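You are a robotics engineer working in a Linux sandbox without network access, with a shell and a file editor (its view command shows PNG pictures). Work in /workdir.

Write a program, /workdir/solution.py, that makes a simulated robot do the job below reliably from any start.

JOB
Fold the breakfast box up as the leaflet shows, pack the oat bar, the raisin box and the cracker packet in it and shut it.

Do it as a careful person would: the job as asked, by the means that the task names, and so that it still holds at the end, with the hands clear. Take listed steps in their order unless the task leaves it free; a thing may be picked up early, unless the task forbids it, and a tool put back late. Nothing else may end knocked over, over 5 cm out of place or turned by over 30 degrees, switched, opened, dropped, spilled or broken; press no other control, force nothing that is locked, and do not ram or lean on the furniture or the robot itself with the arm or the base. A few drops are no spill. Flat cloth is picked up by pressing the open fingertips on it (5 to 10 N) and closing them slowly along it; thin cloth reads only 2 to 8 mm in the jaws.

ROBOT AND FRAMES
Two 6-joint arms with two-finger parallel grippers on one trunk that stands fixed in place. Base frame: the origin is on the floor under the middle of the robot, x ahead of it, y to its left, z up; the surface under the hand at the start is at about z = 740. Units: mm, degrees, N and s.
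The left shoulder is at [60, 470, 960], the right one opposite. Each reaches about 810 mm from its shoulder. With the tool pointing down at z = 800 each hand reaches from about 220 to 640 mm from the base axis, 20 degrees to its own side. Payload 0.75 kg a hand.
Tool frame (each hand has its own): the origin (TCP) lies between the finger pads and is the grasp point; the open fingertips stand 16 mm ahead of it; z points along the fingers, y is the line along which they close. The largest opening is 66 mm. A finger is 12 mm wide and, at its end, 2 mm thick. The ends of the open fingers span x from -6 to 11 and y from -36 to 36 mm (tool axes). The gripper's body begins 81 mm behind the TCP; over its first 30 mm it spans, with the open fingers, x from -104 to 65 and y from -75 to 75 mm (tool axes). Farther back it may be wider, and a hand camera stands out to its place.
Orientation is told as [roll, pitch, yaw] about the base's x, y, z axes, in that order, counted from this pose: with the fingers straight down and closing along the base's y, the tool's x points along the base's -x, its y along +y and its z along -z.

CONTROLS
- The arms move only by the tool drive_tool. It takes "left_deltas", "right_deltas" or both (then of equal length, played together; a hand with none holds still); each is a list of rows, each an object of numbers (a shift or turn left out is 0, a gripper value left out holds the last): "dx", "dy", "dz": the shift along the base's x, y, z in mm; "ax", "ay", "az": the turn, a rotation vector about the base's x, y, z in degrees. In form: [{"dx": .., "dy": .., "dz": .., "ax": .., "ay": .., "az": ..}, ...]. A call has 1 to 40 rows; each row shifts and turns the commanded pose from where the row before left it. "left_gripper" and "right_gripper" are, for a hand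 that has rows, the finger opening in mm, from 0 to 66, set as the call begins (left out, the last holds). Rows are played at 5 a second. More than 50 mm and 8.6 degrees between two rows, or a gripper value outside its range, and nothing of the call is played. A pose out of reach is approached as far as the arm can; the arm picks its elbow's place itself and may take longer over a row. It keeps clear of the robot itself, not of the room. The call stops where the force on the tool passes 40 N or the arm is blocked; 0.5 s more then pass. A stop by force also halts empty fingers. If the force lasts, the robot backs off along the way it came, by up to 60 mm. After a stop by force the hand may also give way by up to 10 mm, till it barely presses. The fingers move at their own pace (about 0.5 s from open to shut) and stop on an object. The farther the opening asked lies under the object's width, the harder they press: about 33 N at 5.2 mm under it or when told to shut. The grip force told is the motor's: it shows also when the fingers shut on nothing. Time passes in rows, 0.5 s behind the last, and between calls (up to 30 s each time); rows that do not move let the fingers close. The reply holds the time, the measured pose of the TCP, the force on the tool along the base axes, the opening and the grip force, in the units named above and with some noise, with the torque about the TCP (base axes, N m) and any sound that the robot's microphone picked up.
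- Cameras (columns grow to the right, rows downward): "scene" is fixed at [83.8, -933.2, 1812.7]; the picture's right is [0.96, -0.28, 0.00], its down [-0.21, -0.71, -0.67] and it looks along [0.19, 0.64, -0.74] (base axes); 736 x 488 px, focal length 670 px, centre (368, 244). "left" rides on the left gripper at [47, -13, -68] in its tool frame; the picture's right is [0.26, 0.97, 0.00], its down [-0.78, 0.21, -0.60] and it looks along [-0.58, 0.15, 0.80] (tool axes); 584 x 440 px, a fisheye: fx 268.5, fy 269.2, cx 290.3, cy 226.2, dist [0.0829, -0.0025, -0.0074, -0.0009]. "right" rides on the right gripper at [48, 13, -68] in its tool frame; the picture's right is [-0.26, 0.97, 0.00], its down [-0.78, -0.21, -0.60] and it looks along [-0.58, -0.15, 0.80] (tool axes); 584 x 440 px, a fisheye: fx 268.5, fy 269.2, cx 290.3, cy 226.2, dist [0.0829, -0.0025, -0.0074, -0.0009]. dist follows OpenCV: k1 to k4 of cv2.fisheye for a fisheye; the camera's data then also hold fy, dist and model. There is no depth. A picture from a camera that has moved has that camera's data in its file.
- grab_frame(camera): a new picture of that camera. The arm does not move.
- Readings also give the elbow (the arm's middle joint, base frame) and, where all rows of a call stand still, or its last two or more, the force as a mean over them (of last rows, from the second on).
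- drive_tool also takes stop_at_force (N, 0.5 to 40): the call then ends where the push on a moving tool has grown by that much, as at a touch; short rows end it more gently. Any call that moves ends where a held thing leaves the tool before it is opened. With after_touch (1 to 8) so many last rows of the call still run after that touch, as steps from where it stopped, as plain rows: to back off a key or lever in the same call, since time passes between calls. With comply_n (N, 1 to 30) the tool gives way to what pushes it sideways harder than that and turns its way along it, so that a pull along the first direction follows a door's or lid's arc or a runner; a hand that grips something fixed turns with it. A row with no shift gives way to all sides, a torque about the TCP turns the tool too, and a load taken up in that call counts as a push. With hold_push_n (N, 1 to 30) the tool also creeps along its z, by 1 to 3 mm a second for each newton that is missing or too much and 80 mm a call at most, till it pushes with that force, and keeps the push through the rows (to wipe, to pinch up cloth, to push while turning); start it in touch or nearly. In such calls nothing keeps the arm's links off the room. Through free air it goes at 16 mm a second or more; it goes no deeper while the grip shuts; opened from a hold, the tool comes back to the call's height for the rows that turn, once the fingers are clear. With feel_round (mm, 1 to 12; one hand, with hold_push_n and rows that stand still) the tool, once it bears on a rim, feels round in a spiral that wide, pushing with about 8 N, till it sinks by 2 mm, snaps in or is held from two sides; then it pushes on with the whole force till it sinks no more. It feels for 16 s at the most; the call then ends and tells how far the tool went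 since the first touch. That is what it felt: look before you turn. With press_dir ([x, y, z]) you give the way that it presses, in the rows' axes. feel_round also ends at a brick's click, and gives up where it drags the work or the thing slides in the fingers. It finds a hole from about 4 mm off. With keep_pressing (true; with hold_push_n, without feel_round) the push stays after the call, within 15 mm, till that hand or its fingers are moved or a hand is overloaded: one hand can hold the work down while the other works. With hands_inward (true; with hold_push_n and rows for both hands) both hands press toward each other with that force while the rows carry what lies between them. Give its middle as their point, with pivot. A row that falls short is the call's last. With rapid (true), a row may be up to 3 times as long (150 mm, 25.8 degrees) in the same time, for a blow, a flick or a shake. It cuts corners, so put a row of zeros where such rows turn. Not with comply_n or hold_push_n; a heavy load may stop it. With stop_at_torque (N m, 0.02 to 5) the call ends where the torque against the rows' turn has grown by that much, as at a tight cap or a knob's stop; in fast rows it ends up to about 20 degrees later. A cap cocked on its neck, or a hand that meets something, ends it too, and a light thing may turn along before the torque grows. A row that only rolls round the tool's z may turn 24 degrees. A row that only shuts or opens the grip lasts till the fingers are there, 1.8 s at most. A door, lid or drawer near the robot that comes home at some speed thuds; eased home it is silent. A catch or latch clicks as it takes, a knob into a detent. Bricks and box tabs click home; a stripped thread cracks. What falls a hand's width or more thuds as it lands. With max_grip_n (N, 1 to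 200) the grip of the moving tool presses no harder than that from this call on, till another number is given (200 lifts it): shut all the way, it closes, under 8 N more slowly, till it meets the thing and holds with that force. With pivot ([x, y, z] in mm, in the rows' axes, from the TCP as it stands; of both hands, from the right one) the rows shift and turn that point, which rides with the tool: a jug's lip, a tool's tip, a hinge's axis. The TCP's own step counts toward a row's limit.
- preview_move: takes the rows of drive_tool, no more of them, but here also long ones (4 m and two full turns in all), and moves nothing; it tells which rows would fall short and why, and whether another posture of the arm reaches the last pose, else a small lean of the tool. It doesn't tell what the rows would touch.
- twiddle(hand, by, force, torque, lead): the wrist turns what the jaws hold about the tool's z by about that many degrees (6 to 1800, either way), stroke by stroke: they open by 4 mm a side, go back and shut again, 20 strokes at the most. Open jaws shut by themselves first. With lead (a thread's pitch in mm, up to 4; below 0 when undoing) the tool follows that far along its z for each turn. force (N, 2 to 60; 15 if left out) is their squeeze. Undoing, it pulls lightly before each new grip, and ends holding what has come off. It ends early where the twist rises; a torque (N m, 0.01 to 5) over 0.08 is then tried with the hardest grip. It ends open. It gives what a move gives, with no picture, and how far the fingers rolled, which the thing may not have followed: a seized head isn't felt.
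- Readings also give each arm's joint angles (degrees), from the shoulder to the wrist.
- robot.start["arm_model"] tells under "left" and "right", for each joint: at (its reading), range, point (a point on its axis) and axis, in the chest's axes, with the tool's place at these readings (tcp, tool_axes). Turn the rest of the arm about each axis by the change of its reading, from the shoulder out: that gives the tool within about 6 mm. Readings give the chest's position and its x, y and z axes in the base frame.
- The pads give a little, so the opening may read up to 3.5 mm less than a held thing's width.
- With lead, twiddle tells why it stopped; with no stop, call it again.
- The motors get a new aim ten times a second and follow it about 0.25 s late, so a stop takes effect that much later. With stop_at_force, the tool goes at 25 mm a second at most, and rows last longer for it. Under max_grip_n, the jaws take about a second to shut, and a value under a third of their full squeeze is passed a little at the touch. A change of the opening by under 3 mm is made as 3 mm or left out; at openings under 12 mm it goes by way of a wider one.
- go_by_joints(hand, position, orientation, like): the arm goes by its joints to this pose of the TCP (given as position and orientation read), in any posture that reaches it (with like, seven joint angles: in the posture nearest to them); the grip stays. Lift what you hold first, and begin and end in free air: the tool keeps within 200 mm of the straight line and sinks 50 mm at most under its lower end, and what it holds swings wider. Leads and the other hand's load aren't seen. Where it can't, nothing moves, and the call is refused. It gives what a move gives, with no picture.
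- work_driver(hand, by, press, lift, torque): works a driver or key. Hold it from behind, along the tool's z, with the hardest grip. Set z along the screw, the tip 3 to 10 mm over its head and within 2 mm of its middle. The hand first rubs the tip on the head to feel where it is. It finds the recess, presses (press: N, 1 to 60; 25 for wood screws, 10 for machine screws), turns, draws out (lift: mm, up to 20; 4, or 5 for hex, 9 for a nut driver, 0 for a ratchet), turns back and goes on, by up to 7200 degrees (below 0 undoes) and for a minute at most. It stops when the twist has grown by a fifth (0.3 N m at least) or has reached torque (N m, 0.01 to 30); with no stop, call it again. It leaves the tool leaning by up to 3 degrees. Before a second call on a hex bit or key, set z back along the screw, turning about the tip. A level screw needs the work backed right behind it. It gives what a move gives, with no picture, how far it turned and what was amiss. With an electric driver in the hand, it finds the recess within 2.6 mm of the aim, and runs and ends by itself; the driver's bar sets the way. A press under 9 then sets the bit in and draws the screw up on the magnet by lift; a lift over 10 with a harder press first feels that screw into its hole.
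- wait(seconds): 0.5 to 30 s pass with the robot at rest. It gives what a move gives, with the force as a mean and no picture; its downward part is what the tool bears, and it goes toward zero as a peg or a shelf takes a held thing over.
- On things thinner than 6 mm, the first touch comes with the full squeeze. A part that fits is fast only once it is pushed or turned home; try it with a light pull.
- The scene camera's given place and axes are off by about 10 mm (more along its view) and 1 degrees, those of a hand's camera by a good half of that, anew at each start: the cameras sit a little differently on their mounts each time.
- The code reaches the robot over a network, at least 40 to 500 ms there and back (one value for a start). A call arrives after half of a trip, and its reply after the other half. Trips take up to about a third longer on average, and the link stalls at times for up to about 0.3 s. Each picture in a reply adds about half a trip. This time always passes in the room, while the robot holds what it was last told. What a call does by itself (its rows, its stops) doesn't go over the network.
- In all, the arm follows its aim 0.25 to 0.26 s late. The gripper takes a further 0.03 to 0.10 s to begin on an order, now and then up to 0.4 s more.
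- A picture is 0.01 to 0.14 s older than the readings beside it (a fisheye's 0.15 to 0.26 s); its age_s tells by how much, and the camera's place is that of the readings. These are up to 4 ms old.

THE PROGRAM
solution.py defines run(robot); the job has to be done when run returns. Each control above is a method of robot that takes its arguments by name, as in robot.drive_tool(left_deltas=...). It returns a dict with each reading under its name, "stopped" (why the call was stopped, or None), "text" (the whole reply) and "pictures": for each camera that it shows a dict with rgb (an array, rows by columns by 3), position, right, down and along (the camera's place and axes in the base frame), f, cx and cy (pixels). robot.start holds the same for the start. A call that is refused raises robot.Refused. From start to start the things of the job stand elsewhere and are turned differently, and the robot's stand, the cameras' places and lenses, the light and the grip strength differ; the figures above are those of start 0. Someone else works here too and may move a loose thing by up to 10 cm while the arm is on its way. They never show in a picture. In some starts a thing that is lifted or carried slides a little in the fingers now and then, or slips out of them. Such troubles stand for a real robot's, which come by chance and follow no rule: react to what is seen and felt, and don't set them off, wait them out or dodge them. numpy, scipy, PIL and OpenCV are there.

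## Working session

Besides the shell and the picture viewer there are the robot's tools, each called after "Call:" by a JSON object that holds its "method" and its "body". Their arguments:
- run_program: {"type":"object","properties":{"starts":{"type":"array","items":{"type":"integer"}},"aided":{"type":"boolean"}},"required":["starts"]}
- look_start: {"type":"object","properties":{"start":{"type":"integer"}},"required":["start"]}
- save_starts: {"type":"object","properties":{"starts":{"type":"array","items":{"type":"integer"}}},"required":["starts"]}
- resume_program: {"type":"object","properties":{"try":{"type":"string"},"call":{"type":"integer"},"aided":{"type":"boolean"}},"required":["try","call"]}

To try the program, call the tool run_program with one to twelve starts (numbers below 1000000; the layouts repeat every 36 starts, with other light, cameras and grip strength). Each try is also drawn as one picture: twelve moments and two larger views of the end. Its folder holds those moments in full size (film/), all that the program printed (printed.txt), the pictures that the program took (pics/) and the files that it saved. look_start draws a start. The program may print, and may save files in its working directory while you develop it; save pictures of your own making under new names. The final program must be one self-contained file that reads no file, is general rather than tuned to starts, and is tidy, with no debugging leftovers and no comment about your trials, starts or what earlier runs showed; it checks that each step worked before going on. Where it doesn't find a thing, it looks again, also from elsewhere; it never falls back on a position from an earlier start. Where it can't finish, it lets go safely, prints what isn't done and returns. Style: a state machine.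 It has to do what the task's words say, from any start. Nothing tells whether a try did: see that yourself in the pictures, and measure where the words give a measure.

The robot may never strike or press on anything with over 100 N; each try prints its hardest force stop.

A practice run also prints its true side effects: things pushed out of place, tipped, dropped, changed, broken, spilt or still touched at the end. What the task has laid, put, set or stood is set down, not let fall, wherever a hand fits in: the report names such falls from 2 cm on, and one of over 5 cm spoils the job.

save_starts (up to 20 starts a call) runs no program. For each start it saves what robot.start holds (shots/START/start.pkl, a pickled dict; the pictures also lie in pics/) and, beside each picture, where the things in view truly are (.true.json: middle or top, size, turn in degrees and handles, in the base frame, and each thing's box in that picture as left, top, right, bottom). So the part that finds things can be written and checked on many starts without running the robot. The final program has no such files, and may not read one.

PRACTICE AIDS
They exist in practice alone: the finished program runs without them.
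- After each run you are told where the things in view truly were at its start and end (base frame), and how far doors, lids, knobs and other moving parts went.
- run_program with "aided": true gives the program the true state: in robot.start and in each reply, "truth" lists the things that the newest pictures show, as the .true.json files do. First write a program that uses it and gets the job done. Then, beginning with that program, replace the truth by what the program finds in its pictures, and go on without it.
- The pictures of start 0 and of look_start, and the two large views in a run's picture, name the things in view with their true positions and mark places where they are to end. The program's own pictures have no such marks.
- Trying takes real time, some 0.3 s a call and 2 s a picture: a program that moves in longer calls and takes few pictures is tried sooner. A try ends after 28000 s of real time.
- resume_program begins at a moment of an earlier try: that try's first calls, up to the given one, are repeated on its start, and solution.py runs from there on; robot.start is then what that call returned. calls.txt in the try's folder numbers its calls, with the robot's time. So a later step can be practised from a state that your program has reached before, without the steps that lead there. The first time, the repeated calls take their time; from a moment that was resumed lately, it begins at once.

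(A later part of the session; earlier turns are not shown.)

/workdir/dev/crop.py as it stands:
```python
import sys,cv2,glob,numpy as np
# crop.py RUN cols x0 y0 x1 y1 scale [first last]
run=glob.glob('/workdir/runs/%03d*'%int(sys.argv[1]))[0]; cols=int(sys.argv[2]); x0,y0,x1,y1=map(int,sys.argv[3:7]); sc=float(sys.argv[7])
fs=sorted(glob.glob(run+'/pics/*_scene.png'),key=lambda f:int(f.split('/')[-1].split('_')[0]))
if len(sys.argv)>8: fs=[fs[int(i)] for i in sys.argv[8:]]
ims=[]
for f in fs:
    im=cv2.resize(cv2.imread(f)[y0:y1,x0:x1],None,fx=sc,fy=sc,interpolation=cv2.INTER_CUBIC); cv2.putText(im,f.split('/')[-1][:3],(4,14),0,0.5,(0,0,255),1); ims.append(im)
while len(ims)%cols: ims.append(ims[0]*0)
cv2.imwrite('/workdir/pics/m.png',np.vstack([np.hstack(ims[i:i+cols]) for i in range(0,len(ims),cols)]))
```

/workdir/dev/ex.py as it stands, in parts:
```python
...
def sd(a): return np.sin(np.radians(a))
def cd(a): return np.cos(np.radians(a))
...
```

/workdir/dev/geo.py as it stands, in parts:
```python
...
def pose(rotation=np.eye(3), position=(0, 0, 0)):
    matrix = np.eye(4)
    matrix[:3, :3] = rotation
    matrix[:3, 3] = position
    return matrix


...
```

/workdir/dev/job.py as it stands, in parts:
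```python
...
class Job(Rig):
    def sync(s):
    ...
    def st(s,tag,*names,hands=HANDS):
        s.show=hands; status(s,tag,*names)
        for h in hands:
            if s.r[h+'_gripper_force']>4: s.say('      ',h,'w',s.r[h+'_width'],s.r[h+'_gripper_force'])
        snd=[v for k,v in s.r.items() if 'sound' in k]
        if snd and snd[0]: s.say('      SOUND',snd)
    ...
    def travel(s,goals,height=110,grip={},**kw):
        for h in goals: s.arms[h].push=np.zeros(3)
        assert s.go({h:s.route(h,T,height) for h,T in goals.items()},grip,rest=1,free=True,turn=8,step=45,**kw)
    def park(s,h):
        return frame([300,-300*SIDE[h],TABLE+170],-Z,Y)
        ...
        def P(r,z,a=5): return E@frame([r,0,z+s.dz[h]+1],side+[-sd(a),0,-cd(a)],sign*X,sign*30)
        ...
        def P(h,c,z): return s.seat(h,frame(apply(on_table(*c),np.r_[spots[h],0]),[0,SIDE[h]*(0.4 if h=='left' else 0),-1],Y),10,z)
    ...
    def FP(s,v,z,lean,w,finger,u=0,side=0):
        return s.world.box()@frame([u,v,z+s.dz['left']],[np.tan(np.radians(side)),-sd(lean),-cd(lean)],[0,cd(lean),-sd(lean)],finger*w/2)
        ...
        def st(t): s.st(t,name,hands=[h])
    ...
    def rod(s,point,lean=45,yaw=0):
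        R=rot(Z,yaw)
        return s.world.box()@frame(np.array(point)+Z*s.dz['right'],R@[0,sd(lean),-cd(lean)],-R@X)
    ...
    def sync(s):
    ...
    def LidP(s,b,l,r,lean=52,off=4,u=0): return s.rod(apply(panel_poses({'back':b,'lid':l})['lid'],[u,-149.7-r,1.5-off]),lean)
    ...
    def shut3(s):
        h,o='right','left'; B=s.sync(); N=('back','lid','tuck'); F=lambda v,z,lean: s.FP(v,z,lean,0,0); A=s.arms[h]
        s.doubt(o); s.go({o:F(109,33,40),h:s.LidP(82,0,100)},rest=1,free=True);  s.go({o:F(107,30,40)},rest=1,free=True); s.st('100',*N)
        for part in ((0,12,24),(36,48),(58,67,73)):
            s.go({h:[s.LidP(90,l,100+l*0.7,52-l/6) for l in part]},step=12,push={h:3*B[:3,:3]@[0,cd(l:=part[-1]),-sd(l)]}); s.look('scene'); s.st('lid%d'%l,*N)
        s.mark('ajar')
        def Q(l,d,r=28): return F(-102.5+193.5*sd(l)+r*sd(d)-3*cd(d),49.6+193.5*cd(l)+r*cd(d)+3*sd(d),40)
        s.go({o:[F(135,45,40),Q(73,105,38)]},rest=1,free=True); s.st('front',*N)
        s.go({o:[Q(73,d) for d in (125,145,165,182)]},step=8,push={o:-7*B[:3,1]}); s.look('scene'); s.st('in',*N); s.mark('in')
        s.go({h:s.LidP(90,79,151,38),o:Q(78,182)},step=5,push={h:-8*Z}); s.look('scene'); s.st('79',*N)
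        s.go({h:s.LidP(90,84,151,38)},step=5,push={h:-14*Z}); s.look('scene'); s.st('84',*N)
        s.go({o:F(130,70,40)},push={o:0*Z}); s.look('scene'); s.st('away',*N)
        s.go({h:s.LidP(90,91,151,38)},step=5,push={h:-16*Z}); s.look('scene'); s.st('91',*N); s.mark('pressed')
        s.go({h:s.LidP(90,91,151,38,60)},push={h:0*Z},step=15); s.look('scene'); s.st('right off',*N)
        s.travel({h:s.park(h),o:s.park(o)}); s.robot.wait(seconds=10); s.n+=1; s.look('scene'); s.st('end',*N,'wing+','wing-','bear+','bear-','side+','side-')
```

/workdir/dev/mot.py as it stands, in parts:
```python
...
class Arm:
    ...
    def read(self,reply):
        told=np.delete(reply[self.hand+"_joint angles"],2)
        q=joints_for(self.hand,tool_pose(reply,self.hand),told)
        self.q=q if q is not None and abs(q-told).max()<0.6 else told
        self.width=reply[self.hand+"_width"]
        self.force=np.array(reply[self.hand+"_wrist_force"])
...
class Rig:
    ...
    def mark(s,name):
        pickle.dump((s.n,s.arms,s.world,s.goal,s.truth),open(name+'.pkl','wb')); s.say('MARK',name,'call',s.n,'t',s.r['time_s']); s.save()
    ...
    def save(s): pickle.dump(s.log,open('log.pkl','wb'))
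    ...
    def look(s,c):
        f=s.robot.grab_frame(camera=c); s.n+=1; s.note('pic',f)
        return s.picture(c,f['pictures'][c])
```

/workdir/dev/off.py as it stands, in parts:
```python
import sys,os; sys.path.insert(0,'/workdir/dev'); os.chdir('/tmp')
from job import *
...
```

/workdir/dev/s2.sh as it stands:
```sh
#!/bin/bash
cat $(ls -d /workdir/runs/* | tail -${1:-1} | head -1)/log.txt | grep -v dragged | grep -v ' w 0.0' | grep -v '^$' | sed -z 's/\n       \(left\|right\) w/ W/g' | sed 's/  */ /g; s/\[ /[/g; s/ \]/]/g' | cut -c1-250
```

Call:
{"method": "resume_program", "body": {"try": "runs/064_start10", "call": 359, "aided": true}}

```text
start 10: the program ran to its end; ended at 664 s after 8 calls; force stops 0; side effects: early box front is still touched; early box lid is still touched; early box does not stay where it was left; picture: runs/066_start10/film.png
truly, at the start (base frame, mm): breakfast box middle [335.0, -22.0, 741.0], turned 175.0 degrees; oat bar middle [253.0, 392.0, 750.0], turned -6.0 degrees; breakfast box inside top [335.0, -24.0, 743.0], turned 175.0 degrees; raisin box middle [420.0, 389.0, 749.0], turned 81.0 degrees; cracker packet middle [583.0, 158.0, 750.0], turned 11.0 degrees; breakfast box right side middle [215.0, -12.0, 741.0], turned to 0.0 degrees (shut 90.0, open 0.0); breakfast box back wall middle [324.0, -148.0, 741.0], turned to -0.0 degrees (shut 90.0, open 0.0); breakfast box front wall middle [346.0, 103.0, 741.0], turned to -0.0 degrees (shut 90.0, open 0.0); breakfast box right back ear middle [204.0, -136.0, 741.0], turned to 0.0 degrees (shut 90.0, open 0.0); breakfast box right front ear middle [226.0, 115.0, 741.0], turned to -0.0 degrees (shut 90.0, open 0.0); breakfast box wall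 top middle [348.0, 130.0, 741.0], turned to -0.0 degrees (shut 90.0, open 0.0); breakfast box left side middle [455.0, -33.0, 741.0], turned to 0.0 degrees (shut 90.0, open 0.0); breakfast box inner wall middle [351.0, 157.0, 741.0], turned to 0.0 degrees (shut 90.0, open 0.0); breakfast box left back ear middle [444.0, -158.0, 741.0], turned to 0.0 degrees (shut 90.0, open 0.0); breakfast box left front ear middle [466.0, 94.0, 741.0], turned to -0.0 degrees (shut 90.0, open 0.0); breakfast box lid middle [313.0, -268.0, 741.0], turned to 0.0 degrees (shut 90.0, open 0.0)
truly, at the end (base frame, mm): oat bar middle [253.0, 392.0, 750.0], turned -6.0 degrees; cracker packet middle [583.0, 158.0, 750.0], turned 11.0 degrees; breakfast box lid middle [383.0, 170.0, 865.0], turned to 46.2 degrees (shut 90.0, open 0.0); breakfast box lid flap middle [390.0, 263.0, 918.0], turned to 62.3 degrees (shut 90.0, open 0.0); breakfast box left lid wing middle [472.0, 178.0, 852.0], turned to 99.2 degrees (shut 90.0, open 0.0); breakfast box right lid wing middle [292.0, 192.0, 852.0], turned to 90.4 degrees (shut 90.0, open 0.0); breakfast box back wall middle [377.0, 94.0, 780.0], turned to 90.5 degrees (shut 90.0, open 0.0); breakfast box left side middle [481.0, 187.0, 773.0], turned to 88.6 degrees (shut 90.0, open 0.0); leaflet middle [717.0, -127.0, 873.0], turned -76.0 degrees
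truly, parts that move: breakfast box right side turns from 90 (shut) to 0 (open) degrees: 0 at the start, 0 to 88.8 on the way, 88.8 at the end; breakfast box back wall turns from 90 (shut) to 0 (open) degrees: -0 at the start, -0 to 90.5 on the way, 90.5 at the end; breakfast box front wall turns from 90 (shut) to 0 (open) degrees: -0 at the start, -0 to -0 on the way, -0 at the end; breakfast box right back ear turns from 90 (shut) to 0 (open) degrees: 0 at the start, 0 to 88.5 on the way, 88.5 at the end; breakfast box right front ear turns from 90 (shut) to 0 (open) degrees: -0 at the start, -0 to -0 on the way, -0 at the end; breakfast box wall top turns from 90 (shut) to 0 (open) degrees: -0 at the start, -0 to 76.5 on the way, 76.5 at the end; breakfast box left side turns from 90 (shut) to 0 (open) degrees: 0 at the start, 0 to 88.6 on the way, 88.6 at the end; breakfast box inner wall turns from 90 (shut) to 0 (open) degrees: 0 at the start, 0 to 102.4 on the way, 102.4 at the end
```

```bash
cd /workdir; bash dev/s2.sh
```

```text
100 363 box 384,188,-4 back 76.5 lid 6.2 tuck 62.3 l tip [2.1 109.8 32.6] err [1.9 2.8 1.3] F [-2 2 4] r tip [2.6 -127.4 147.6] err [2.6 -1.2 -1.3] F [5 7 -4]
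lid24 365 box 384,188,-4 back 90.5 lid 21.3 tuck 62.3 l tip [2.3 109.7 32.4] err [2.2 2.7 1.1] F [-2 2 4] r tip [0.3 -58.6 158.5] err [0.3 -0.8 -0.7] F [-7 -13 1]
lid48 367 box 384,188,-4 back 90.5 lid 46.2 tuck 62.3 l tip [2.5 109.9 32.3] err [2.4 2.9 1.1] F [-2 2 3] r tip [3.4 -8.4 139.8] err [3.4 -3.3 -3.4] F [-8 -17 0]
FAIL Unreachable(('right', array([[-0.1, -1. , 0.1, 383.6],
 [-0.7, 0.1, 0.7, 181.6],
 [-0.7, 0. , -0.7, 892.],
 [0. , 0. , 0. , 1.]]), None))
```

```bash
cd /workdir; python3 - <<'E'
s=open('dev/job.py').read()
s=s.replace("100+l*0.7,52-l/6","100,54").replace(",151,38",",100,52")
open('dev/job.py','w').write(s)
E
```

```text
(no output)
```

Call:
{"method": "resume_program", "body": {"try": "runs/064_start10", "call": 359, "aided": true}}

```text
start 10: the program ran to its end; ended at 694 s after 26 calls; force stops 0; side effects: none; picture: runs/067_start10/film.png
truly, at the start (base frame, mm): breakfast box middle [335.0, -22.0, 741.0], turned 175.0 degrees; oat bar middle [253.0, 392.0, 750.0], turned -6.0 degrees; breakfast box inside top [335.0, -24.0, 743.0], turned 175.0 degrees; raisin box middle [420.0, 389.0, 749.0], turned 81.0 degrees; cracker packet middle [583.0, 158.0, 750.0], turned 11.0 degrees; breakfast box right side middle [215.0, -12.0, 741.0], turned to 0.0 degrees (shut 90.0, open 0.0); breakfast box back wall middle [324.0, -148.0, 741.0], turned to -0.0 degrees (shut 90.0, open 0.0); breakfast box front wall middle [346.0, 103.0, 741.0], turned to -0.0 degrees (shut 90.0, open 0.0); breakfast box right back ear middle [204.0, -136.0, 741.0], turned to 0.0 degrees (shut 90.0, open 0.0); breakfast box right front ear middle [226.0, 115.0, 741.0], turned to -0.0 degrees (shut 90.0, open 0.0); breakfast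 box wall top middle [348.0, 130.0, 741.0], turned to -0.0 degrees (shut 90.0, open 0.0); breakfast box left side middle [455.0, -33.0, 741.0], turned to 0.0 degrees (shut 90.0, open 0.0); breakfast box inner wall middle [351.0, 157.0, 741.0], turned to 0.0 degrees (shut 90.0, open 0.0); breakfast box left back ear middle [444.0, -158.0, 741.0], turned to 0.0 degrees (shut 90.0, open 0.0); breakfast box left front ear middle [466.0, 94.0, 741.0], turned to -0.0 degrees (shut 90.0, open 0.0); breakfast box lid middle [313.0, -268.0, 741.0], turned to 0.0 degrees (shut 90.0, open 0.0)
truly, at the end (base frame, mm): breakfast box middle [385.0, 182.0, 741.0], turned 177.0 degrees; oat bar middle [253.0, 392.0, 750.0], turned -6.0 degrees; breakfast box inside top [385.0, 180.0, 743.0], turned 177.0 degrees; raisin box middle [425.0, 211.0, 752.0], turned -93.0 degrees; cracker packet middle [583.0, 158.0, 750.0], turned 11.0 degrees; breakfast box wall top middle [391.0, 280.0, 790.0], turned to 80.8 degrees (shut 90.0, open 0.0); breakfast box inner wall middle [391.0, 276.0, 767.0], turned to 98.2 degrees (shut 90.0, open 0.0); breakfast box front wall middle [391.0, 284.0, 766.0], turned to 89.5 degrees (shut 90.0, open 0.0); breakfast box right side middle [288.0, 188.0, 766.0], turned to 89.0 degrees (shut 90.0, open 0.0); breakfast box lid flap middle [382.0, 122.0, 977.0], turned to 32.6 degrees (shut 90.0, open 0.0); breakfast box right lid wing middle [288.0, 104.0, 870.0], turned to 90.4 degrees (shut 90.0, open 0.0); breakfast box lid middle [379.0, 79.0, 872.0], turned to 54.2 degrees (shut 90.0, open 0.0); breakfast box right back ear middle [310.0, 87.0, 766.0], turned to 88.7 degrees (shut 90.0, open 0.0); breakfast box left side middle [482.0, 176.0, 766.0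], turned to 89.0 degrees (shut 90.0, open 0.0); breakfast box left lid wing middle [469.0, 93.0, 870.0], turned to 99.1 degrees (shut 90.0, open 0.0); breakfast box back wall middle [378.0, 66.0, 761.0], turned to 52.6 degrees (shut 90.0, open 0.0)
truly, parts that move: breakfast box right side turns from 90 (shut) to 0 (open) degrees: 0 at the start, 0 to 89 on the way, 89 at the end; breakfast box back wall turns from 90 (shut) to 0 (open) degrees: -0 at the start, -0 to 90.6 on the way, 52.6 at the end; breakfast box front wall turns from 90 (shut) to 0 (open) degrees: -0 at the start, -0 to 89.6 on the way, 89.5 at the end; breakfast box right back ear turns from 90 (shut) to 0 (open) degrees: 0 at the start, 0 to 92.2 on the way, 88.7 at the end; breakfast box right front ear turns from 90 (shut) to 0 (open) degrees: -0 at the start, -0 to -0 on the way, -0 at the end; breakfast box wall top turns from 90 (shut) to 0 (open) degrees: -0 at the start, -0 to 80.8 on the way, 80.8 at the end; breakfast box left side turns from 90 (shut) to 0 (open) degrees: 0 at the start, 0 to 89 on the way, 89 at the end; breakfast box inner wall turns from 90 (shut) to 0 (open) degrees: 0 at the start, 0 to 102.4 on the way, 98.2 at the end
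```

```bash
cd /workdir; bash dev/s2.sh
```

```text
100 363 box 384,195,-4 back 76.4 lid 6.3 tuck 62.3 l tip [2. 109.9 32.3] err [1.8 2.9 1.] F [-3 2 4] r tip [2.6 -127.4 147.6] err [2.6 -1.2 -1.3] F [5 7 -4]
lid24 365 box 385,195,-4 back 90.5 lid 20.1 tuck 62.3 l tip [2.1 109.8 32.2] err [1.9 2.8 1.] F [-3 3 3] r tip [1.4 -66. 143.9] err [1.4 -1.4 0.1] F [-5 -11 2]
lid48 367 box 384,195,-4 back 90.5 lid 44.5 tuck 62.2 l tip [2.2 109.7 32.1] err [2. 2.7 0.9] F [-3 2 2] r tip [3. -32.5 121.4] err [2.9 -2.6 0.5] F [-6 -12 4]
lid73 369 box 384,195,-4 back 90.5 lid 73.1 tuck 62.2 l tip [2.3 109.4 32.] err [2.2 2.4 0.8] F [-2 1 3] r tip [2.3 -9.4 83.1] err [2.2 -2.2 -0.8] F [-8 -13 4]
MARK ajar call 369 t 664.9
front 370 box 384,194,-4 back 90.5 lid 73.5 tuck 62.2 l tip [0.5 119.2 102.5] err [0.5 -0.8 2.] F [0 0 -5] r tip [1.5 -9.4 82.3] err [1.4 -2.3 -1.6] F [-6 -12 5]
in 372 box 384,181,-3 back 86.2 lid 81.0 tuck 75.0 l tip [2. 84.3 80.3] err [1.8 -0.2 0.8] F [-2 4 3] r tip [0.7 -9.3 80.9] err [0.7 -2.1 -3.] F [-4 -11 5]
MARK in call 372 t 669.3
79 374 box 384,180,-3 back 90.6 lid 85.7 tuck 45.6 l tip [-0.5 81.5 65.4] err [-0.4 -7.2 2.3] F [3 0 4] r tip [-0.8 -7.7 64.2] err [-0.7 -3.3 -9.5] F [-7 -13 8]
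84 376 box 384,180,-3 back 90.6 lid 87.4 tuck 23.2 l tip [-0.8 81.7 65.] err [-0.8 -7. 1.9] F [2 -1 3] r tip [1. -4.5 61.2] err [1. -1.8 -4.] F [-4 -8 14]
away 378 box 384,180,-3 back 90.6 lid 87.7 tuck 17.7 l tip [-0.1 128.9 73.3] err [-0.1 -1.1 2.] F [4 0 -5] r tip [0.8 -4.3 60.5] err [0.8 -1.6 -4.7] F [-4 -7 14]
91 380 box 384,180,-3 back 90.4 lid 88.2 tuck 10.6 l tip [-0.6 128.9 73.5] err [-0.6 -1.1 2.2] F [4 0 -5] r tip [2.3 0.2 59.9] err [2.2 1.5 6.6] F [-6 -10 21]
MARK pressed call 380 t 676.4
right off 382 box 385,182,-3 back 84.9 lid 72.3 tuck 32.5 l tip [-0.6 128.9 73.8] err [-0.6 -1.1 2.5] F [3 -1 -5] r tip [0.3 -0.6 104.3] err [0.3 0. -4.7] F [1 1 -5]
end 385 box 385,182,-3 back 52.6 lid 54.2 tuck 32.6 wing+ 99.1 wing- 90.4 bear+ (90.1) bear- 88.7 side+ 89.0 side- 89.0 l tip [-92.4 105.5 172.8] err [-0.8 -0.3 2.8] F [7 -3 -2] r tip [-49.9 -491.3 171.6] err [-0.2 1.3 1.6] F [6 5 -1]
```

```bash
cd /workdir; cat >> dev/job.py <<'E'
    def claw(s,l,d,r=29,w=50):
        """front fingertip on the tuck (direction d), rear fingertip on the lid (angle l)"""
        C=np.array([-102+193.5*sd(l),49.6+193.5*cd(l)]); tip=C+r*np.array([sd(d),cd(d)])+1.5*np.array([-cd(d),sd(d)])
        n=np.array([-cd(l),sd(l)]); depth=1.5-(tip-C)@n
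        return s.FP(*tip,np.degrees(np.arcsin(depth/w))-(90-l),w,1)
    def shut4(s):
        h,o='right','left'; B=s.sync(); N=('back','lid','tuck'); P=s.FP; w=50; up=lambda T,z,v=0: pose(position=Z*z+v*B[:3,1])@T
        T=s.claw(75,112)
        s.go({o:[P(140,45,30,0,0),P(150,135,10,0,0)]},free=True)
        s.go({o:[up(T,35),up(T,15)]},grip={o:w},rest=1,free=True); s.st('above',*N)
        s.go({o:T},step=8); s.look('scene'); s.st('on',*N)
        s.go({h:[s.LidP(90,73,90,54,22),s.rod([0,-130,70],50),s.rod([0,-125,32],45)]},push={h:0*Z},step=25,rest=1,free=True); s.look('scene'); s.st('behind',*N)
        s.go({h:s.rod([0,-106,32],45)},step=8,push={h:3*B[:3,1]}); s.look('scene'); s.st('backed',*N); s.mark('backed')
        s.go({o:[s.claw(75,d) for d in (130,150,165,178)]},step=8,push={o:-5*B[:3,1]}); s.look('scene'); s.st('in',*N); s.mark('in')
        s.go({o:[s.claw(80,178,26)]},step=8,push={o:-4*B[:3,1]-3*Z}); s.look('scene'); s.st('down',*N)
        s.go({o:[P(55,76,5,w,-1),P(68,70,0,w,-1),P(70,50,0,w,-1)]},step=8,push={o:-12*Z}); s.look('scene'); s.st('press',*N); s.mark('pressed')
        s.go({o:P(70,110,0,w,-1),h:s.rod([0,-140,50],45)},push={h:0*Z,o:0*Z},step=15); s.look('scene'); s.st('off',*N)
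        s.travel({h:s.park(h),o:s.park(o)}); s.robot.wait(seconds=10); s.n+=1; s.look('scene'); s.st('end',*N,'wing+','wing-','bear+','bear-','side+','side-')
E
cat > solution.py <<'E'
import sys; sys.path.insert(0,'/workdir/dev')
from job import *
def run(robot):
    s=g=Job(robot,'/workdir/runs/067_start10/ajar.pkl'); g.dz={'left':1.3,'right':1.3}
    try:
        s.go(dict(s.goal)); s.look('scene')
        s.shut4()
    except (Unreachable,AssertionError) as e: g.say('FAIL',repr(e))
    g.save()
E
```

```text
(no output)
```

Call:
{"method": "resume_program", "body": {"try": "runs/067_start10", "call": 369, "aided": true}}

```text
start 10: the program ran to its end; ended at 703 s after 21 calls; force stops 0; side effects: none; picture: runs/068_start10/film.png
truly, at the start (base frame, mm): breakfast box middle [335.0, -22.0, 741.0], turned 175.0 degrees; oat bar middle [253.0, 392.0, 750.0], turned -6.0 degrees; breakfast box inside top [335.0, -24.0, 743.0], turned 175.0 degrees; raisin box middle [420.0, 389.0, 749.0], turned 81.0 degrees; cracker packet middle [583.0, 158.0, 750.0], turned 11.0 degrees; breakfast box right side middle [215.0, -12.0, 741.0], turned to 0.0 degrees (shut 90.0, open 0.0); breakfast box back wall middle [324.0, -148.0, 741.0], turned to -0.0 degrees (shut 90.0, open 0.0); breakfast box front wall middle [346.0, 103.0, 741.0], turned to -0.0 degrees (shut 90.0, open 0.0); breakfast box right back ear middle [204.0, -136.0, 741.0], turned to 0.0 degrees (shut 90.0, open 0.0); breakfast box right front ear middle [226.0, 115.0, 741.0], turned to -0.0 degrees (shut 90.0, open 0.0); breakfast box wall top middle [348.0, 130.0, 741.0], turned to -0.0 degrees (shut 90.0, open 0.0); breakfast box left side middle [455.0, -33.0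, 741.0], turned to 0.0 degrees (shut 90.0, open 0.0); breakfast box inner wall middle [351.0, 157.0, 741.0], turned to 0.0 degrees (shut 90.0, open 0.0); breakfast box left back ear middle [444.0, -158.0, 741.0], turned to 0.0 degrees (shut 90.0, open 0.0); breakfast box left front ear middle [466.0, 94.0, 741.0], turned to -0.0 degrees (shut 90.0, open 0.0); breakfast box lid middle [313.0, -268.0, 741.0], turned to 0.0 degrees (shut 90.0, open 0.0)
truly, at the end (base frame, mm): breakfast box middle [381.0, 217.0, 741.0], turned 176.0 degrees; oat bar middle [253.0, 392.0, 750.0], turned -6.0 degrees; breakfast box inside top [381.0, 215.0, 743.0], turned 176.0 degrees; raisin box middle [421.0, 245.0, 752.0], turned -94.0 degrees; cracker packet middle [583.0, 158.0, 750.0], turned 11.0 degrees; breakfast box wall top middle [387.0, 315.0, 790.0], turned to 83.0 degrees (shut 90.0, open 0.0); breakfast box right lid wing middle [289.0, 220.0, 771.0], turned to 90.4 degrees (shut 90.0, open 0.0); breakfast box right side middle [284.0, 224.0, 766.0], turned to 89.2 degrees (shut 90.0, open 0.0); breakfast box inner wall middle [387.0, 312.0, 767.0], turned to 97.5 degrees (shut 90.0, open 0.0); breakfast box front wall middle [388.0, 318.0, 766.0], turned to 89.5 degrees (shut 90.0, open 0.0); breakfast box lid middle [380.0, 210.0, 790.0], turned to 92.3 degrees (shut 90.0, open 0.0); breakfast box right back ear middle [304.0, 124.0, 766.0], turned to 89.7 degrees (shut 90.0, open 0.0); breakfast box left lid wing middle [469.0, 207.0, 771.0], turned to 99.1 degrees (shut 90.0, open 0.0); breakfast box left side middle [477.0, 210.0, 766.0], turned to 89.2 degrees (shut 90.0, open 0.0); breakfast box back wall middle [374.0, 114.0, 766.0], turned to 87.6 degrees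 (shut 90.0, open 0.0); breakfast box left back ear middle [444.0, 114.0, 766.0], turned to 89.9 degrees (shut 90.0, open 0.0)
truly, parts that move: breakfast box right side turns from 90 (shut) to 0 (open) degrees: 0 at the start, 0 to 89.2 on the way, 89.2 at the end; breakfast box back wall turns from 90 (shut) to 0 (open) degrees: -0 at the start, -0 to 90.5 on the way, 87.6 at the end; breakfast box front wall turns from 90 (shut) to 0 (open) degrees: -0 at the start, -0 to 89.6 on the way, 89.5 at the end; breakfast box right back ear turns from 90 (shut) to 0 (open) degrees: 0 at the start, 0 to 90.1 on the way, 89.7 at the end; breakfast box right front ear turns from 90 (shut) to 0 (open) degrees: -0 at the start, -0 to -0 on the way, -0 at the end; breakfast box wall top turns from 90 (shut) to 0 (open) degrees: -0 at the start, -0 to 83 on the way, 83 at the end; breakfast box left side turns from 90 (shut) to 0 (open) degrees: 0 at the start, 0 to 89.2 on the way, 89.2 at the end; breakfast box inner wall turns from 90 (shut) to 0 (open) degrees: 0 at the start, 0 to 102.4 on the way, 97.5 at the end
```

```bash
cd /workdir; bash dev/s2.sh
```

```text
above 373 box 384,194,-4 back 90.5 lid 73.7 tuck 62.2 l tip [0.5 86. 109.7] err [0.5 -1.5 0.6] F [1 0 4] r tip [1.8 -15.3 82.] err [1.3 -2.2 -1.9] F [-4 -9 4]
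on 375 box 384,194,-4 back 90.5 lid 74.5 tuck 62.2 l tip [0.1 87.1 94.6] err [0.1 -0.3 0.6] F [1 0 4] r tip [-0.5 -14.3 81.5] err [-0.9 -1.1 -2.4] F [-5 -9 3]
behind 377 box 383,194,-4 back 89.6 lid 75.7 tuck 62.2 l tip [0. 86.9 93.9] err [0. -0.6 -0.1] F [1 0 2] r tip [-0.7 -125.1 33.8] err [-0.8 -0.2 0.4] F [-5 -9 4]
backed 379 box 383,199,-4 back 90.5 lid 74.3 tuck 62.2 l tip [-0.2 86.9 93.7] err [-0.2 -0.6 -0.3] F [1 1 3] r tip [0.7 -105.3 36.1] err [0.6 0.7 2.8] F [-5 -9 2]
MARK backed call 379 t 676.4
in 381 box 385,199,-5 back 89.0 lid 77.2 tuck 101.4 l tip [1.5 67.4 81.5] err [1.4 3.1 0.1] F [-7 5 3] r tip [2.3 -105.7 35.8] err [2.2 0.3 2.5] F [-5 -11 3]
MARK in call 381 t 678.6
down 383 box 384,199,-4 back 88.2 lid 82.1 tuck 102.2 l tip [0.1 68. 68.1] err [0.1 -0.1 -0.3] F [2 2 5] r tip [2.8 -105.8 35.7] err [2.7 0.1 2.4] F [-4 -10 3]
press 385 box 381,216,-4 back 87.6 lid 92.2 tuck 86.0 l tip [-4.3 92.6 53.] err [-4.2 -2.5 1.7] F [-3 -1 24] r tip [-1. -103.4 35.6] err [-1.1 2.5 2.3] F [-4 -7 3]
MARK pressed call 385 t 683.1
off 387 box 381,217,-4 back 87.6 lid 92.3 tuck 86.0 l tip [-0.8 94.2 112.1] err [-0.8 -0.9 0.8] F [0 1 -5] r tip [-1. -138.5 49.6] err [-0.9 1.4 -1.7] F [6 10 -7]
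end 390 box 381,217,-4 back 87.6 lid 92.3 tuck 86.0 wing+ 99.1 wing- 90.4 bear+ (89.9) bear- 89.7 side+ 89.2 side- 89.2 l tip [-91.3 100.8 172.5] err [-0.2 0.9 2.5] F [5 -2 -1] r tip [-50.3 -497.8 171.] err [-1. 0.9 1.] F [4 3 -2]
```

```bash
cd /workdir; python3 dev/crop.py 68 3 240 80 500 280 1.6 -8 -6 -5 -4 -3 -1
```

```text
(no output)
```

View /workdir/pics/m.png

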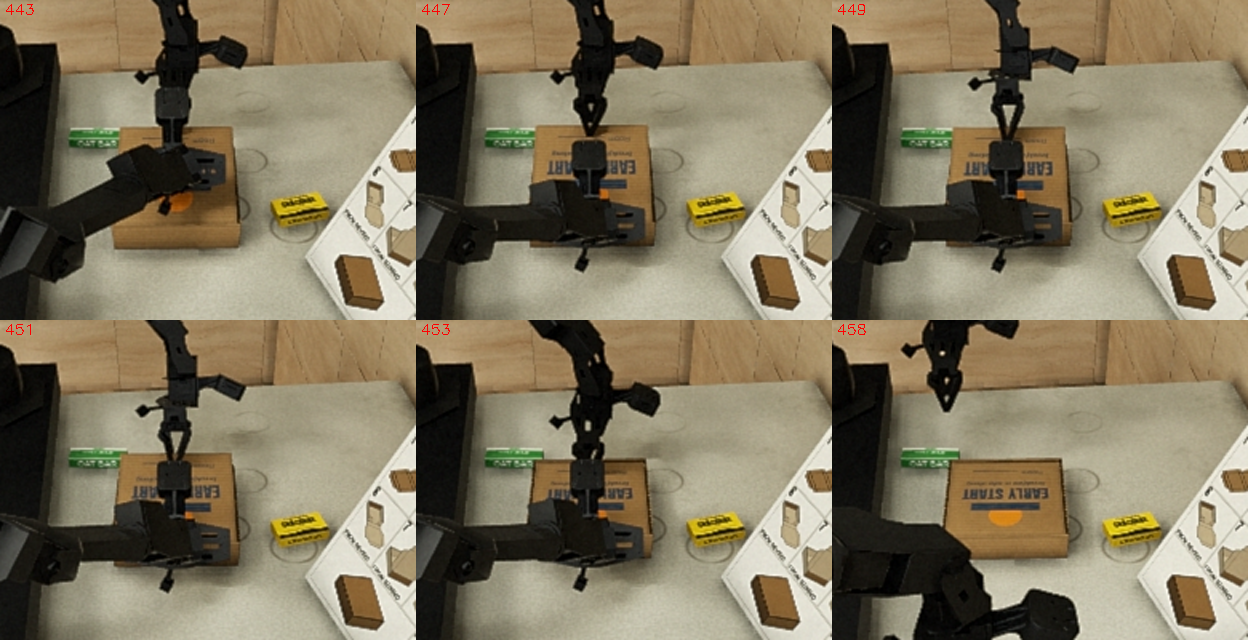

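```bash
cd /workdir; ls runs | head -12; for r in 003 004 005 006; do echo "== $r"; cat runs/${r}_*/solution.py | head -50; done; cat runs/006*/log.txt | head -30
```

```text
002_start3
003_start10
004_start10
004_start17
005_start10
006_start10
007_start10
008_start10
009_start10
010_start10
011_start10
012_start10
== 003
import numpy as np, time, os
from scipy.spatial.transform import Rotation as Rot
K=['dx','dy','dz','ax','ay','az']
def row(*v): return dict(zip(K,map(float,v)))
def show(t,r,h='right'):
    print(t,r['time_s'],r[h+'_position'],r[h+'_orientation'],r[h+'_wrist_force'],r.get(h+'_mean force'),r[h+'_width'],r['stopped'])
def go(robot, r, hand, p, rpy, **kw):
    p0=np.array(r[hand+'_position']); R0=Rot.from_euler('xyz',r[hand+'_orientation'],degrees=True)
    R1=Rot.from_euler('xyz',rpy,degrees=True)
    d=np.array(p)-p0; w=(R1*R0.inv()).as_rotvec(degrees=True)
    n=int(max(np.linalg.norm(d)/30,np.linalg.norm(w)/6))+1
    r=robot.drive_tool(**{hand+'_deltas':[row(*np.r_[d,w]/n)]*n+[{}]*2},**kw)
    show('go',r,hand)
    return r
def run(robot):
    r=robot.start
    r=go(robot,r,'right',[330,-50,790],[0,0,0],right_gripper=0)
    for k in range(3):
        r=robot.drive_tool(right_deltas=[{}]*3); show('zero',r)
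    for s in [1]*6+[-1]*8:
        r=robot.drive_tool(right_deltas=[row(s,0,0),{},{}]); show('x%d'%s,r)
    r=robot.drive_tool(right_deltas=[row(0,0,-10)]*2+[{},{}]); show('z',r)
    for k in range(12):
        r=robot.drive_tool(right_deltas=[row(0,0,-2),{},{}]); show('z-2',r)
    for k in range(3):
        r=robot.drive_tool(right_deltas=[{}]*3); show('zero',r)
    r=robot.wait(seconds=3); show('wait',r)
    robot.grab_frame(camera='right')
    for k in range(4):
        r=robot.drive_tool(right_deltas=[row(0,5,0),{},{}]); show('y5',r); print([t['centre'] for t in r['truth'] if t['name']=='breakfast box'])
    for k in range(6):
        r=robot.drive_tool(right_deltas=[row(0,0,3),{},{}]); show('z3',r)
    r=robot.drive_tool(right_deltas=[row(0,0,20),{},{}]); show('z20',r)
    r=robot.drive_tool(right_deltas=[row(0,0,-3)]*20,stop_at_force=6); show('stop',r)
    print(r['text'])
    r=robot.drive_tool(right_deltas=[{}]*3); show('zero',r)
    r=robot.drive_tool(right_deltas=[{}]*5,hold_push_n=5,keep_pressing=True); show('push',r)
    r=robot.drive_tool(left_deltas=[{}]*3); show('zero',r)
    print(robot.preview_move(left_deltas=[row(0,-300,-250)])['text'])
    robot.grab_frame(camera='right')
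== 004
import sys; sys.path.insert(0,'/workdir/dev')
from mot import *
def run(robot):
    g=Rig(robot)
    rng=np.random.default_rng(1)
    b=np.array(g.truth['breakfast box']['centre'])
    park={'left':rpy([300,430,1000]),'right':rpy([300,-430,1000])}
    g.go(park,rest=2); g.look('scene')
    for h in HANDS:
        M=inverse(tool_pose(robot.start,h))@Picture(robot.start['pictures'][h]).told
        k=0
        while k<16:
            T=rpy([b[0]+rng.uniform(-80,120),b[1]+rng.uniform(-170,170),rng.uniform(810,900)],rng.uniform(-45,45),rng.uniform(-40,45),rng.uniform(-120,120))
            q=g.q(h); ok=True
            for P in between(g.cmd[h],T):
                q2=joints_for(h,P,q)
                if joint_margin(q2)<4 or np.abs(q2-q).max()>25 or (P[:3,3]-200*P[:3,2])[0]<200 or (P[:3,3]-200*P[:3,2])[0]>520 or P[2,2]>-0.55: ok=False;break
                q=q2
            if not ok: continue
            C=T@M; hit=C[:3,3]+C[:3,2]*(740-C[2,3])/min(C[2,2],-0.01)
            if np.linalg.norm(hit-b)>90: continue
            g.go({h:T},rest=2,grip={h:66 if k%4 else 0}); g.look(h); k+=1
        T=g.cmd[h].copy(); T[2,3]=950
        g.go({h:T}); g.go({h:park[h]})
    g.save()
import sys; sys.path.insert(0,'/workdir/dev')
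from mot import *
def run(robot):
    g=Rig(robot)
    rng=np.random.default_rng(1)
    b=np.array(g.truth['breakfast box']['centre'])
    park={'left':rpy([300,430,1000]),'right':rpy([300,-430,1000])}
    g.go(park,rest=2); g.look('scene')
    for h in HANDS:
        M=inverse(tool_pose(robot.start,h))@Picture(robot.start['pictures'][h]).told
        k=0
        while k<16:
            T=rpy([b[0]+rng.uniform(-80,120),b[1]+rng.uniform(-170,170),rng.uniform(810,900)],rng.uniform(-45,45),rng.uniform(-40,45),rng.uniform(-120,120))
            q=g.q(h); ok=True
            for P in between(g.cmd[h],T):
                q2=joints_for(h,P,q)
                if joint_margin(q2)<4 or np.abs(q2-q).max()>25 or (P[:3,3]-200*P[:3,2])[0]<200 or (P[:3,3]-200*P[:3,2])[0]>520 or P[2,2]>-0.55: ok=False;break
                q=q2
            if not ok: continue
            C=T@M; hit=C[:3,3]+C[:3,2]*(740-C[2,3])/min(C[2,2],-0.01)
            if np.linalg.norm(hit-b)>90: continue
            g.go({h:T},rest=2,grip={h:66 if k%4 else 0}); g.look(h); k+=1
        T=g.cmd[h].copy(); T[2,3]=950
        g.go({h:T}); g.go({h:park[h]})
    g.save()
== 005
import sys; sys.path.insert(0,'/workdir/dev')
from ex import *
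def run(robot):
    g=Rig(robot); g.world=pickle.load(open('/workdir/dev/W10.pkl','rb')); g.goal={h:g.at(h) for h in HANDS}
    B=g.world.box()
    def L(p): return B@frame(p,[0.15,-.45,-1],Y)
    def R(u,z,a=10,w=40): return B@frame([u,-60,z],[-sd(a),0.15,-cd(a)],X,w/2)
    g.go({'left':L([0,60,100]),'right':R(152,100)},grip={'left':0,'right':40},rest=1,free=True); status(g,'above')
    g.go({'left':L([0,60,50]),'right':R(152,60)},rest=1,free=True); status(g,'above')
    g.go({'left':L([0,60,15]),'right':R(152,15)},rest=1,free=True); status(g,'near')
    g.go({'left':L([0,60,-5]),'right':R(152,-2)},rest=1,step=8); status(g,'down')
    g.look('right'); g.look('scene'); g.mark('down'); g.show=['right']
    for u in [147,144,141]:
        g.go({'right':R(u,-1)},rest=1); status(g,'in','side+')
    for a in [5,10,20,30,45,60,75,90]:
        g.go({'right':R(96.5+44*cd(a),44*sd(a)*0.85,10)},rest=1,step=5); status(g,'arc%d'%a,'side+','fear+')
        if a in (10,45,90): g.look('right'); g.look('scene')
    for u in [110,125,140,160]:
        g.go({'right':R(u,30,10)},rest=1,step=5); status(g,'back','side+')
    robot.wait(seconds=10)
    g.go({'right':R(160,80,10)},rest=1); status(g,'back','side+')
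    g.save()
== 006
import sys; sys.path.insert(0,'/workdir/dev')
from ex import *
def run(robot):
    g=Rig(robot); g.world=pickle.load(open('/workdir/dev/W10.pkl','rb')); g.goal={h:g.at(h) for h in HANDS}
    B=g.world.box()
    def L(p): return B@frame(p,[0.15,-.45,-1],Y)
    def R(u,z,a=10,w=40): return B@frame([u,-70,z],[-sd(a),0.3,-cd(a)],X,w/2)
    for z,d in [(100,0),(130,20),(80,-20),(100,-40),(60,0),(80,10),(40,-20)]:
        g.go({'left':L([0,60-d,z]),'right':R(152+d,z)},grip={'left':0,'right':40},rest=1,free=True); status(g,'above')
    g.go({'left':L([0,60,15]),'right':R(152,15)},rest=1,free=True); status(g,'near')
    g.say(g.arms['left'].lag*10,g.arms['right'].lag*10); g.mark('near')
    g.go({'left':L([0,60,4]),'right':R(152,2)},rest=1,step=8); status(g,'down')
    g.go({'left':L([0,60,4]),'right':R(152,2)},push={'left':-15*Z,'right':-3*Z},rest=1,step=8); status(g,'press')
    g.mark('down'); g.show=['right']
    for lean,F in [(10,8),(10,15),(25,6),(25,14)]:
        g.say('lean',lean,'F',F)
        g.go({'right':[R(155,20,lean)]},push={'right':0*Z},rest=1,free=True)
        g.go({'right':[R(155,2,lean)]},push={'right':-2*Z},rest=1,step=8)
        g.go({'right':R(145,2,lean)},push={'right':-F*B[:3,0]-1*Z},rest=1,step=2); status(g,'in','side+')
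        for z in [3,5,8,12]:
            g.go({'right':R(145-z*z/96,z,lean)},push={'right':-F*B[:3,0]},rest=1); status(g,'up','side+')
    g.save()
above n 1 box [335.0, -22.0, 741.0] 175.0 0 l tip [ 0.2 59.3 97.8] err [ 0.2 -0.6 -2.2] F [-6.   5.5  1.3] r tip [132.  -73.6  98.5] err [-0.2 -2.6 -4.7] F [-7.1 -5.8  1.1]
above n 2 box [335.0, -22.0, 741.0] 175.0 0 l tip [ -1.4  40.6 129.5] err [-1.3  0.5 -0.5] F [-0.3 -0.6 -5.7] r tip [153.2 -70.2 134.5] err [0.9 0.8 1.3] F [-11.   -9.3  -0.5]
above n 3 box [335.0, -22.0, 741.0] 175.0 0 l tip [ 0.1 82.6 77.9] err [ 0.1  2.6 -2.1] F [ 0.6 -0.8  4.1] r tip [110.4 -69.3  81. ] err [-1.9  1.7 -2.1] F [10.7  9.9 -3.5]
above n 4 box [335.0, -22.0, 741.0] 175.0 0 l tip [ -1.1  99.6 100.3] err [-1.1 -0.5  0.3] F [ 6.2 -6.  -4.6] r tip [ 92.4 -68.9 103.4] err [0.1 2.1 0.2] F [ 9.   9.4 -3.3]
above n 5 box [335.0, -22.0, 741.0] 175.0 0 l tip [-0.2 59.2 60.4] err [-0.2 -0.8  0.5] F [-5.4  5.7  3. ] r tip [133.1 -71.4  64.6] err [ 0.8 -0.5  1.4] F [-9.8 -7.7  1.1]
above n 6 box [335.0, -22.0, 741.0] 175.0 0 l tip [-0.2 50.8 78.2] err [-0.1  0.7 -1.7] F [-0.2  0.1 -4.8] r tip [141.6 -69.9  83.2] err [-0.7  1.   0.1] F [-5.  -3.6 -1. ]
above n 7 box [335.0, -22.0, 741.0] 175.0 0 l tip [-1.5 79.9 39.2] err [-1.5 -0.2 -0.7] F [ 1.1 -1.3  2.7] r tip [111.9 -71.8  41.8] err [-0.3 -0.7 -1.4] F [11.2  9.7 -3.9]
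near n 8 box [335.0, -22.0, 741.0] 175.0 0 l tip [-0.7 60.  15.2] err [-0.7 -0.1  0.2] F [-5.6  5.2  4.1] r tip [133.7 -71.4  19. ] err [ 1.4 -0.5  0.8] F [-9.9 -7.7  2.8]
[ -5.9   5.5 -41.1  -1.    9.3   0.8  -8.7  -6.    0.7   7.8   4.4   1.8   1.9   1.7] [-18.3 -22.3 -93.1  13.3   6.7   0.7  -9.5  -5.3  -0.1   8.8   5.5   2.2   2.1   2.2]
MARK near call 8 t 12.9
down n 9 box [335.0, -23.0, 741.0] 175.0 0 l tip [ 0.5 59.4  5.2] err [ 0.5 -0.6  1.2] F [-5.4  4.7  4. ] r tip [134.5 -70.6   6.7] err [2.2 0.3 1.5] F [-7.7 -4.5  3.2]
press n 10 box [335.0, -23.0, 741.0] 175.0 0 l tip [ 1.9 59.1  4.6] err [ 1.8 -0.8  0.6] F [ 0.3  0.2 17.1] r tip [135.2 -70.1   6. ] err [2.8 0.7 0.8] F [-3.3 -3.8  4.9]
MARK down call 10 t 15.5
lean 10 F 8
in n 13 box [335.0, -23.0, 741.0] 175.0 0 side+ 0.0 r tip [124.9 -74.1   6.3] err [-0.3 -3.2  1.1] F [10.8  7.4 -3.2]
up n 14 box [335.0, -23.0, 741.0] 175.0 0 side+ 0.0 r tip [123.9 -74.9   6.9] err [-1.1 -3.9  0.7] F [ 6.7  2.4 -4. ]
up n 15 box [335.0, -23.0, 741.0] 175.0 0 side+ 0.1 r tip [123.7 -75.2   7. ] err [-1.1 -4.2 -1.2] F [12.6  8.9 -5.8]
up n 16 box [333.0, -24.0, 741.0] 174.0 0 side+ 1.0 r tip [121.9 -76.8   7.6] err [-2.5 -5.8 -3.6] F [11.9  6.5 -6.3]
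up n 17 box [333.0, -24.0, 741.0] 174.0 0 side+ 3.2 r tip [120.7 -77.9   9.6] err [-2.8 -6.8 -5.5] F [12.1  7.9 -7.3]
lean 10 F 15
in n 20 box [332.0, -24.0, 741.0] 174.0 0 side+ 1.0 r tip [120.5 -74.6   6.9] err [-4.5 -3.7  1.7] F [13.4  8.1  0.2]
up n 21 box [332.0, -24.0, 741.0] 174.0 0 side+ 1.0 r tip [120.3 -74.9   6.9] err [-4.6 -3.9  0.7] F [10.7  4.9 -2.3]
up n 22 box [332.0, -24.0, 741.0] 173.0 0 side+ 1.0 r tip [119.4 -76.1   6.9] err [-5.2 -5.1 -1.3] F [ 8.2  4.1 -3.1]
up n 23 box [331.0, -24.0, 741.0] 173.0 0 side+ 0.9 r tip [117.7 -78.2   7.3] err [-6.4 -7.2 -4. ] F [ 8.7  2.7 -3.8]
up n 24 box [331.0, -24.0, 741.0] 173.0 0 side+ 0.9 r tip [117.7 -78.5  10.3] err [-5.6 -7.4 -5. ] F [12.5  6.5 -5.6]
lean 25 F 6
in n 27 box [331.0, -24.0, 741.0] 173.0 0 side+ 0.2 r tip [128.5 -76.1  11.6] err [ 1.8 -3.7  1.9] F [14.3  9.  -2.2]
up n 28 box [331.0, -24.0, 741.0] 173.0 0 side+ 0.2 r tip [120.3 -69.8  11.5] err [-6.1  2.8  0.7] F [ 9.3  7.2 -4.5]
up n 29 box [331.0, -24.0, 741.0] 173.0 0 side+ 0.2 r tip [120.2 -71.   11.6] err [-6.   1.5 -1.2] F [12.8  9.6 -5.2]
up n 30 box [331.0, -24.0, 741.0] 173.0 0 side+ 0.2 r tip [119.7 -74.5  13. ] err [-6.  -1.8 -2.8] F [ 6.   4.4 -4.9]
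```

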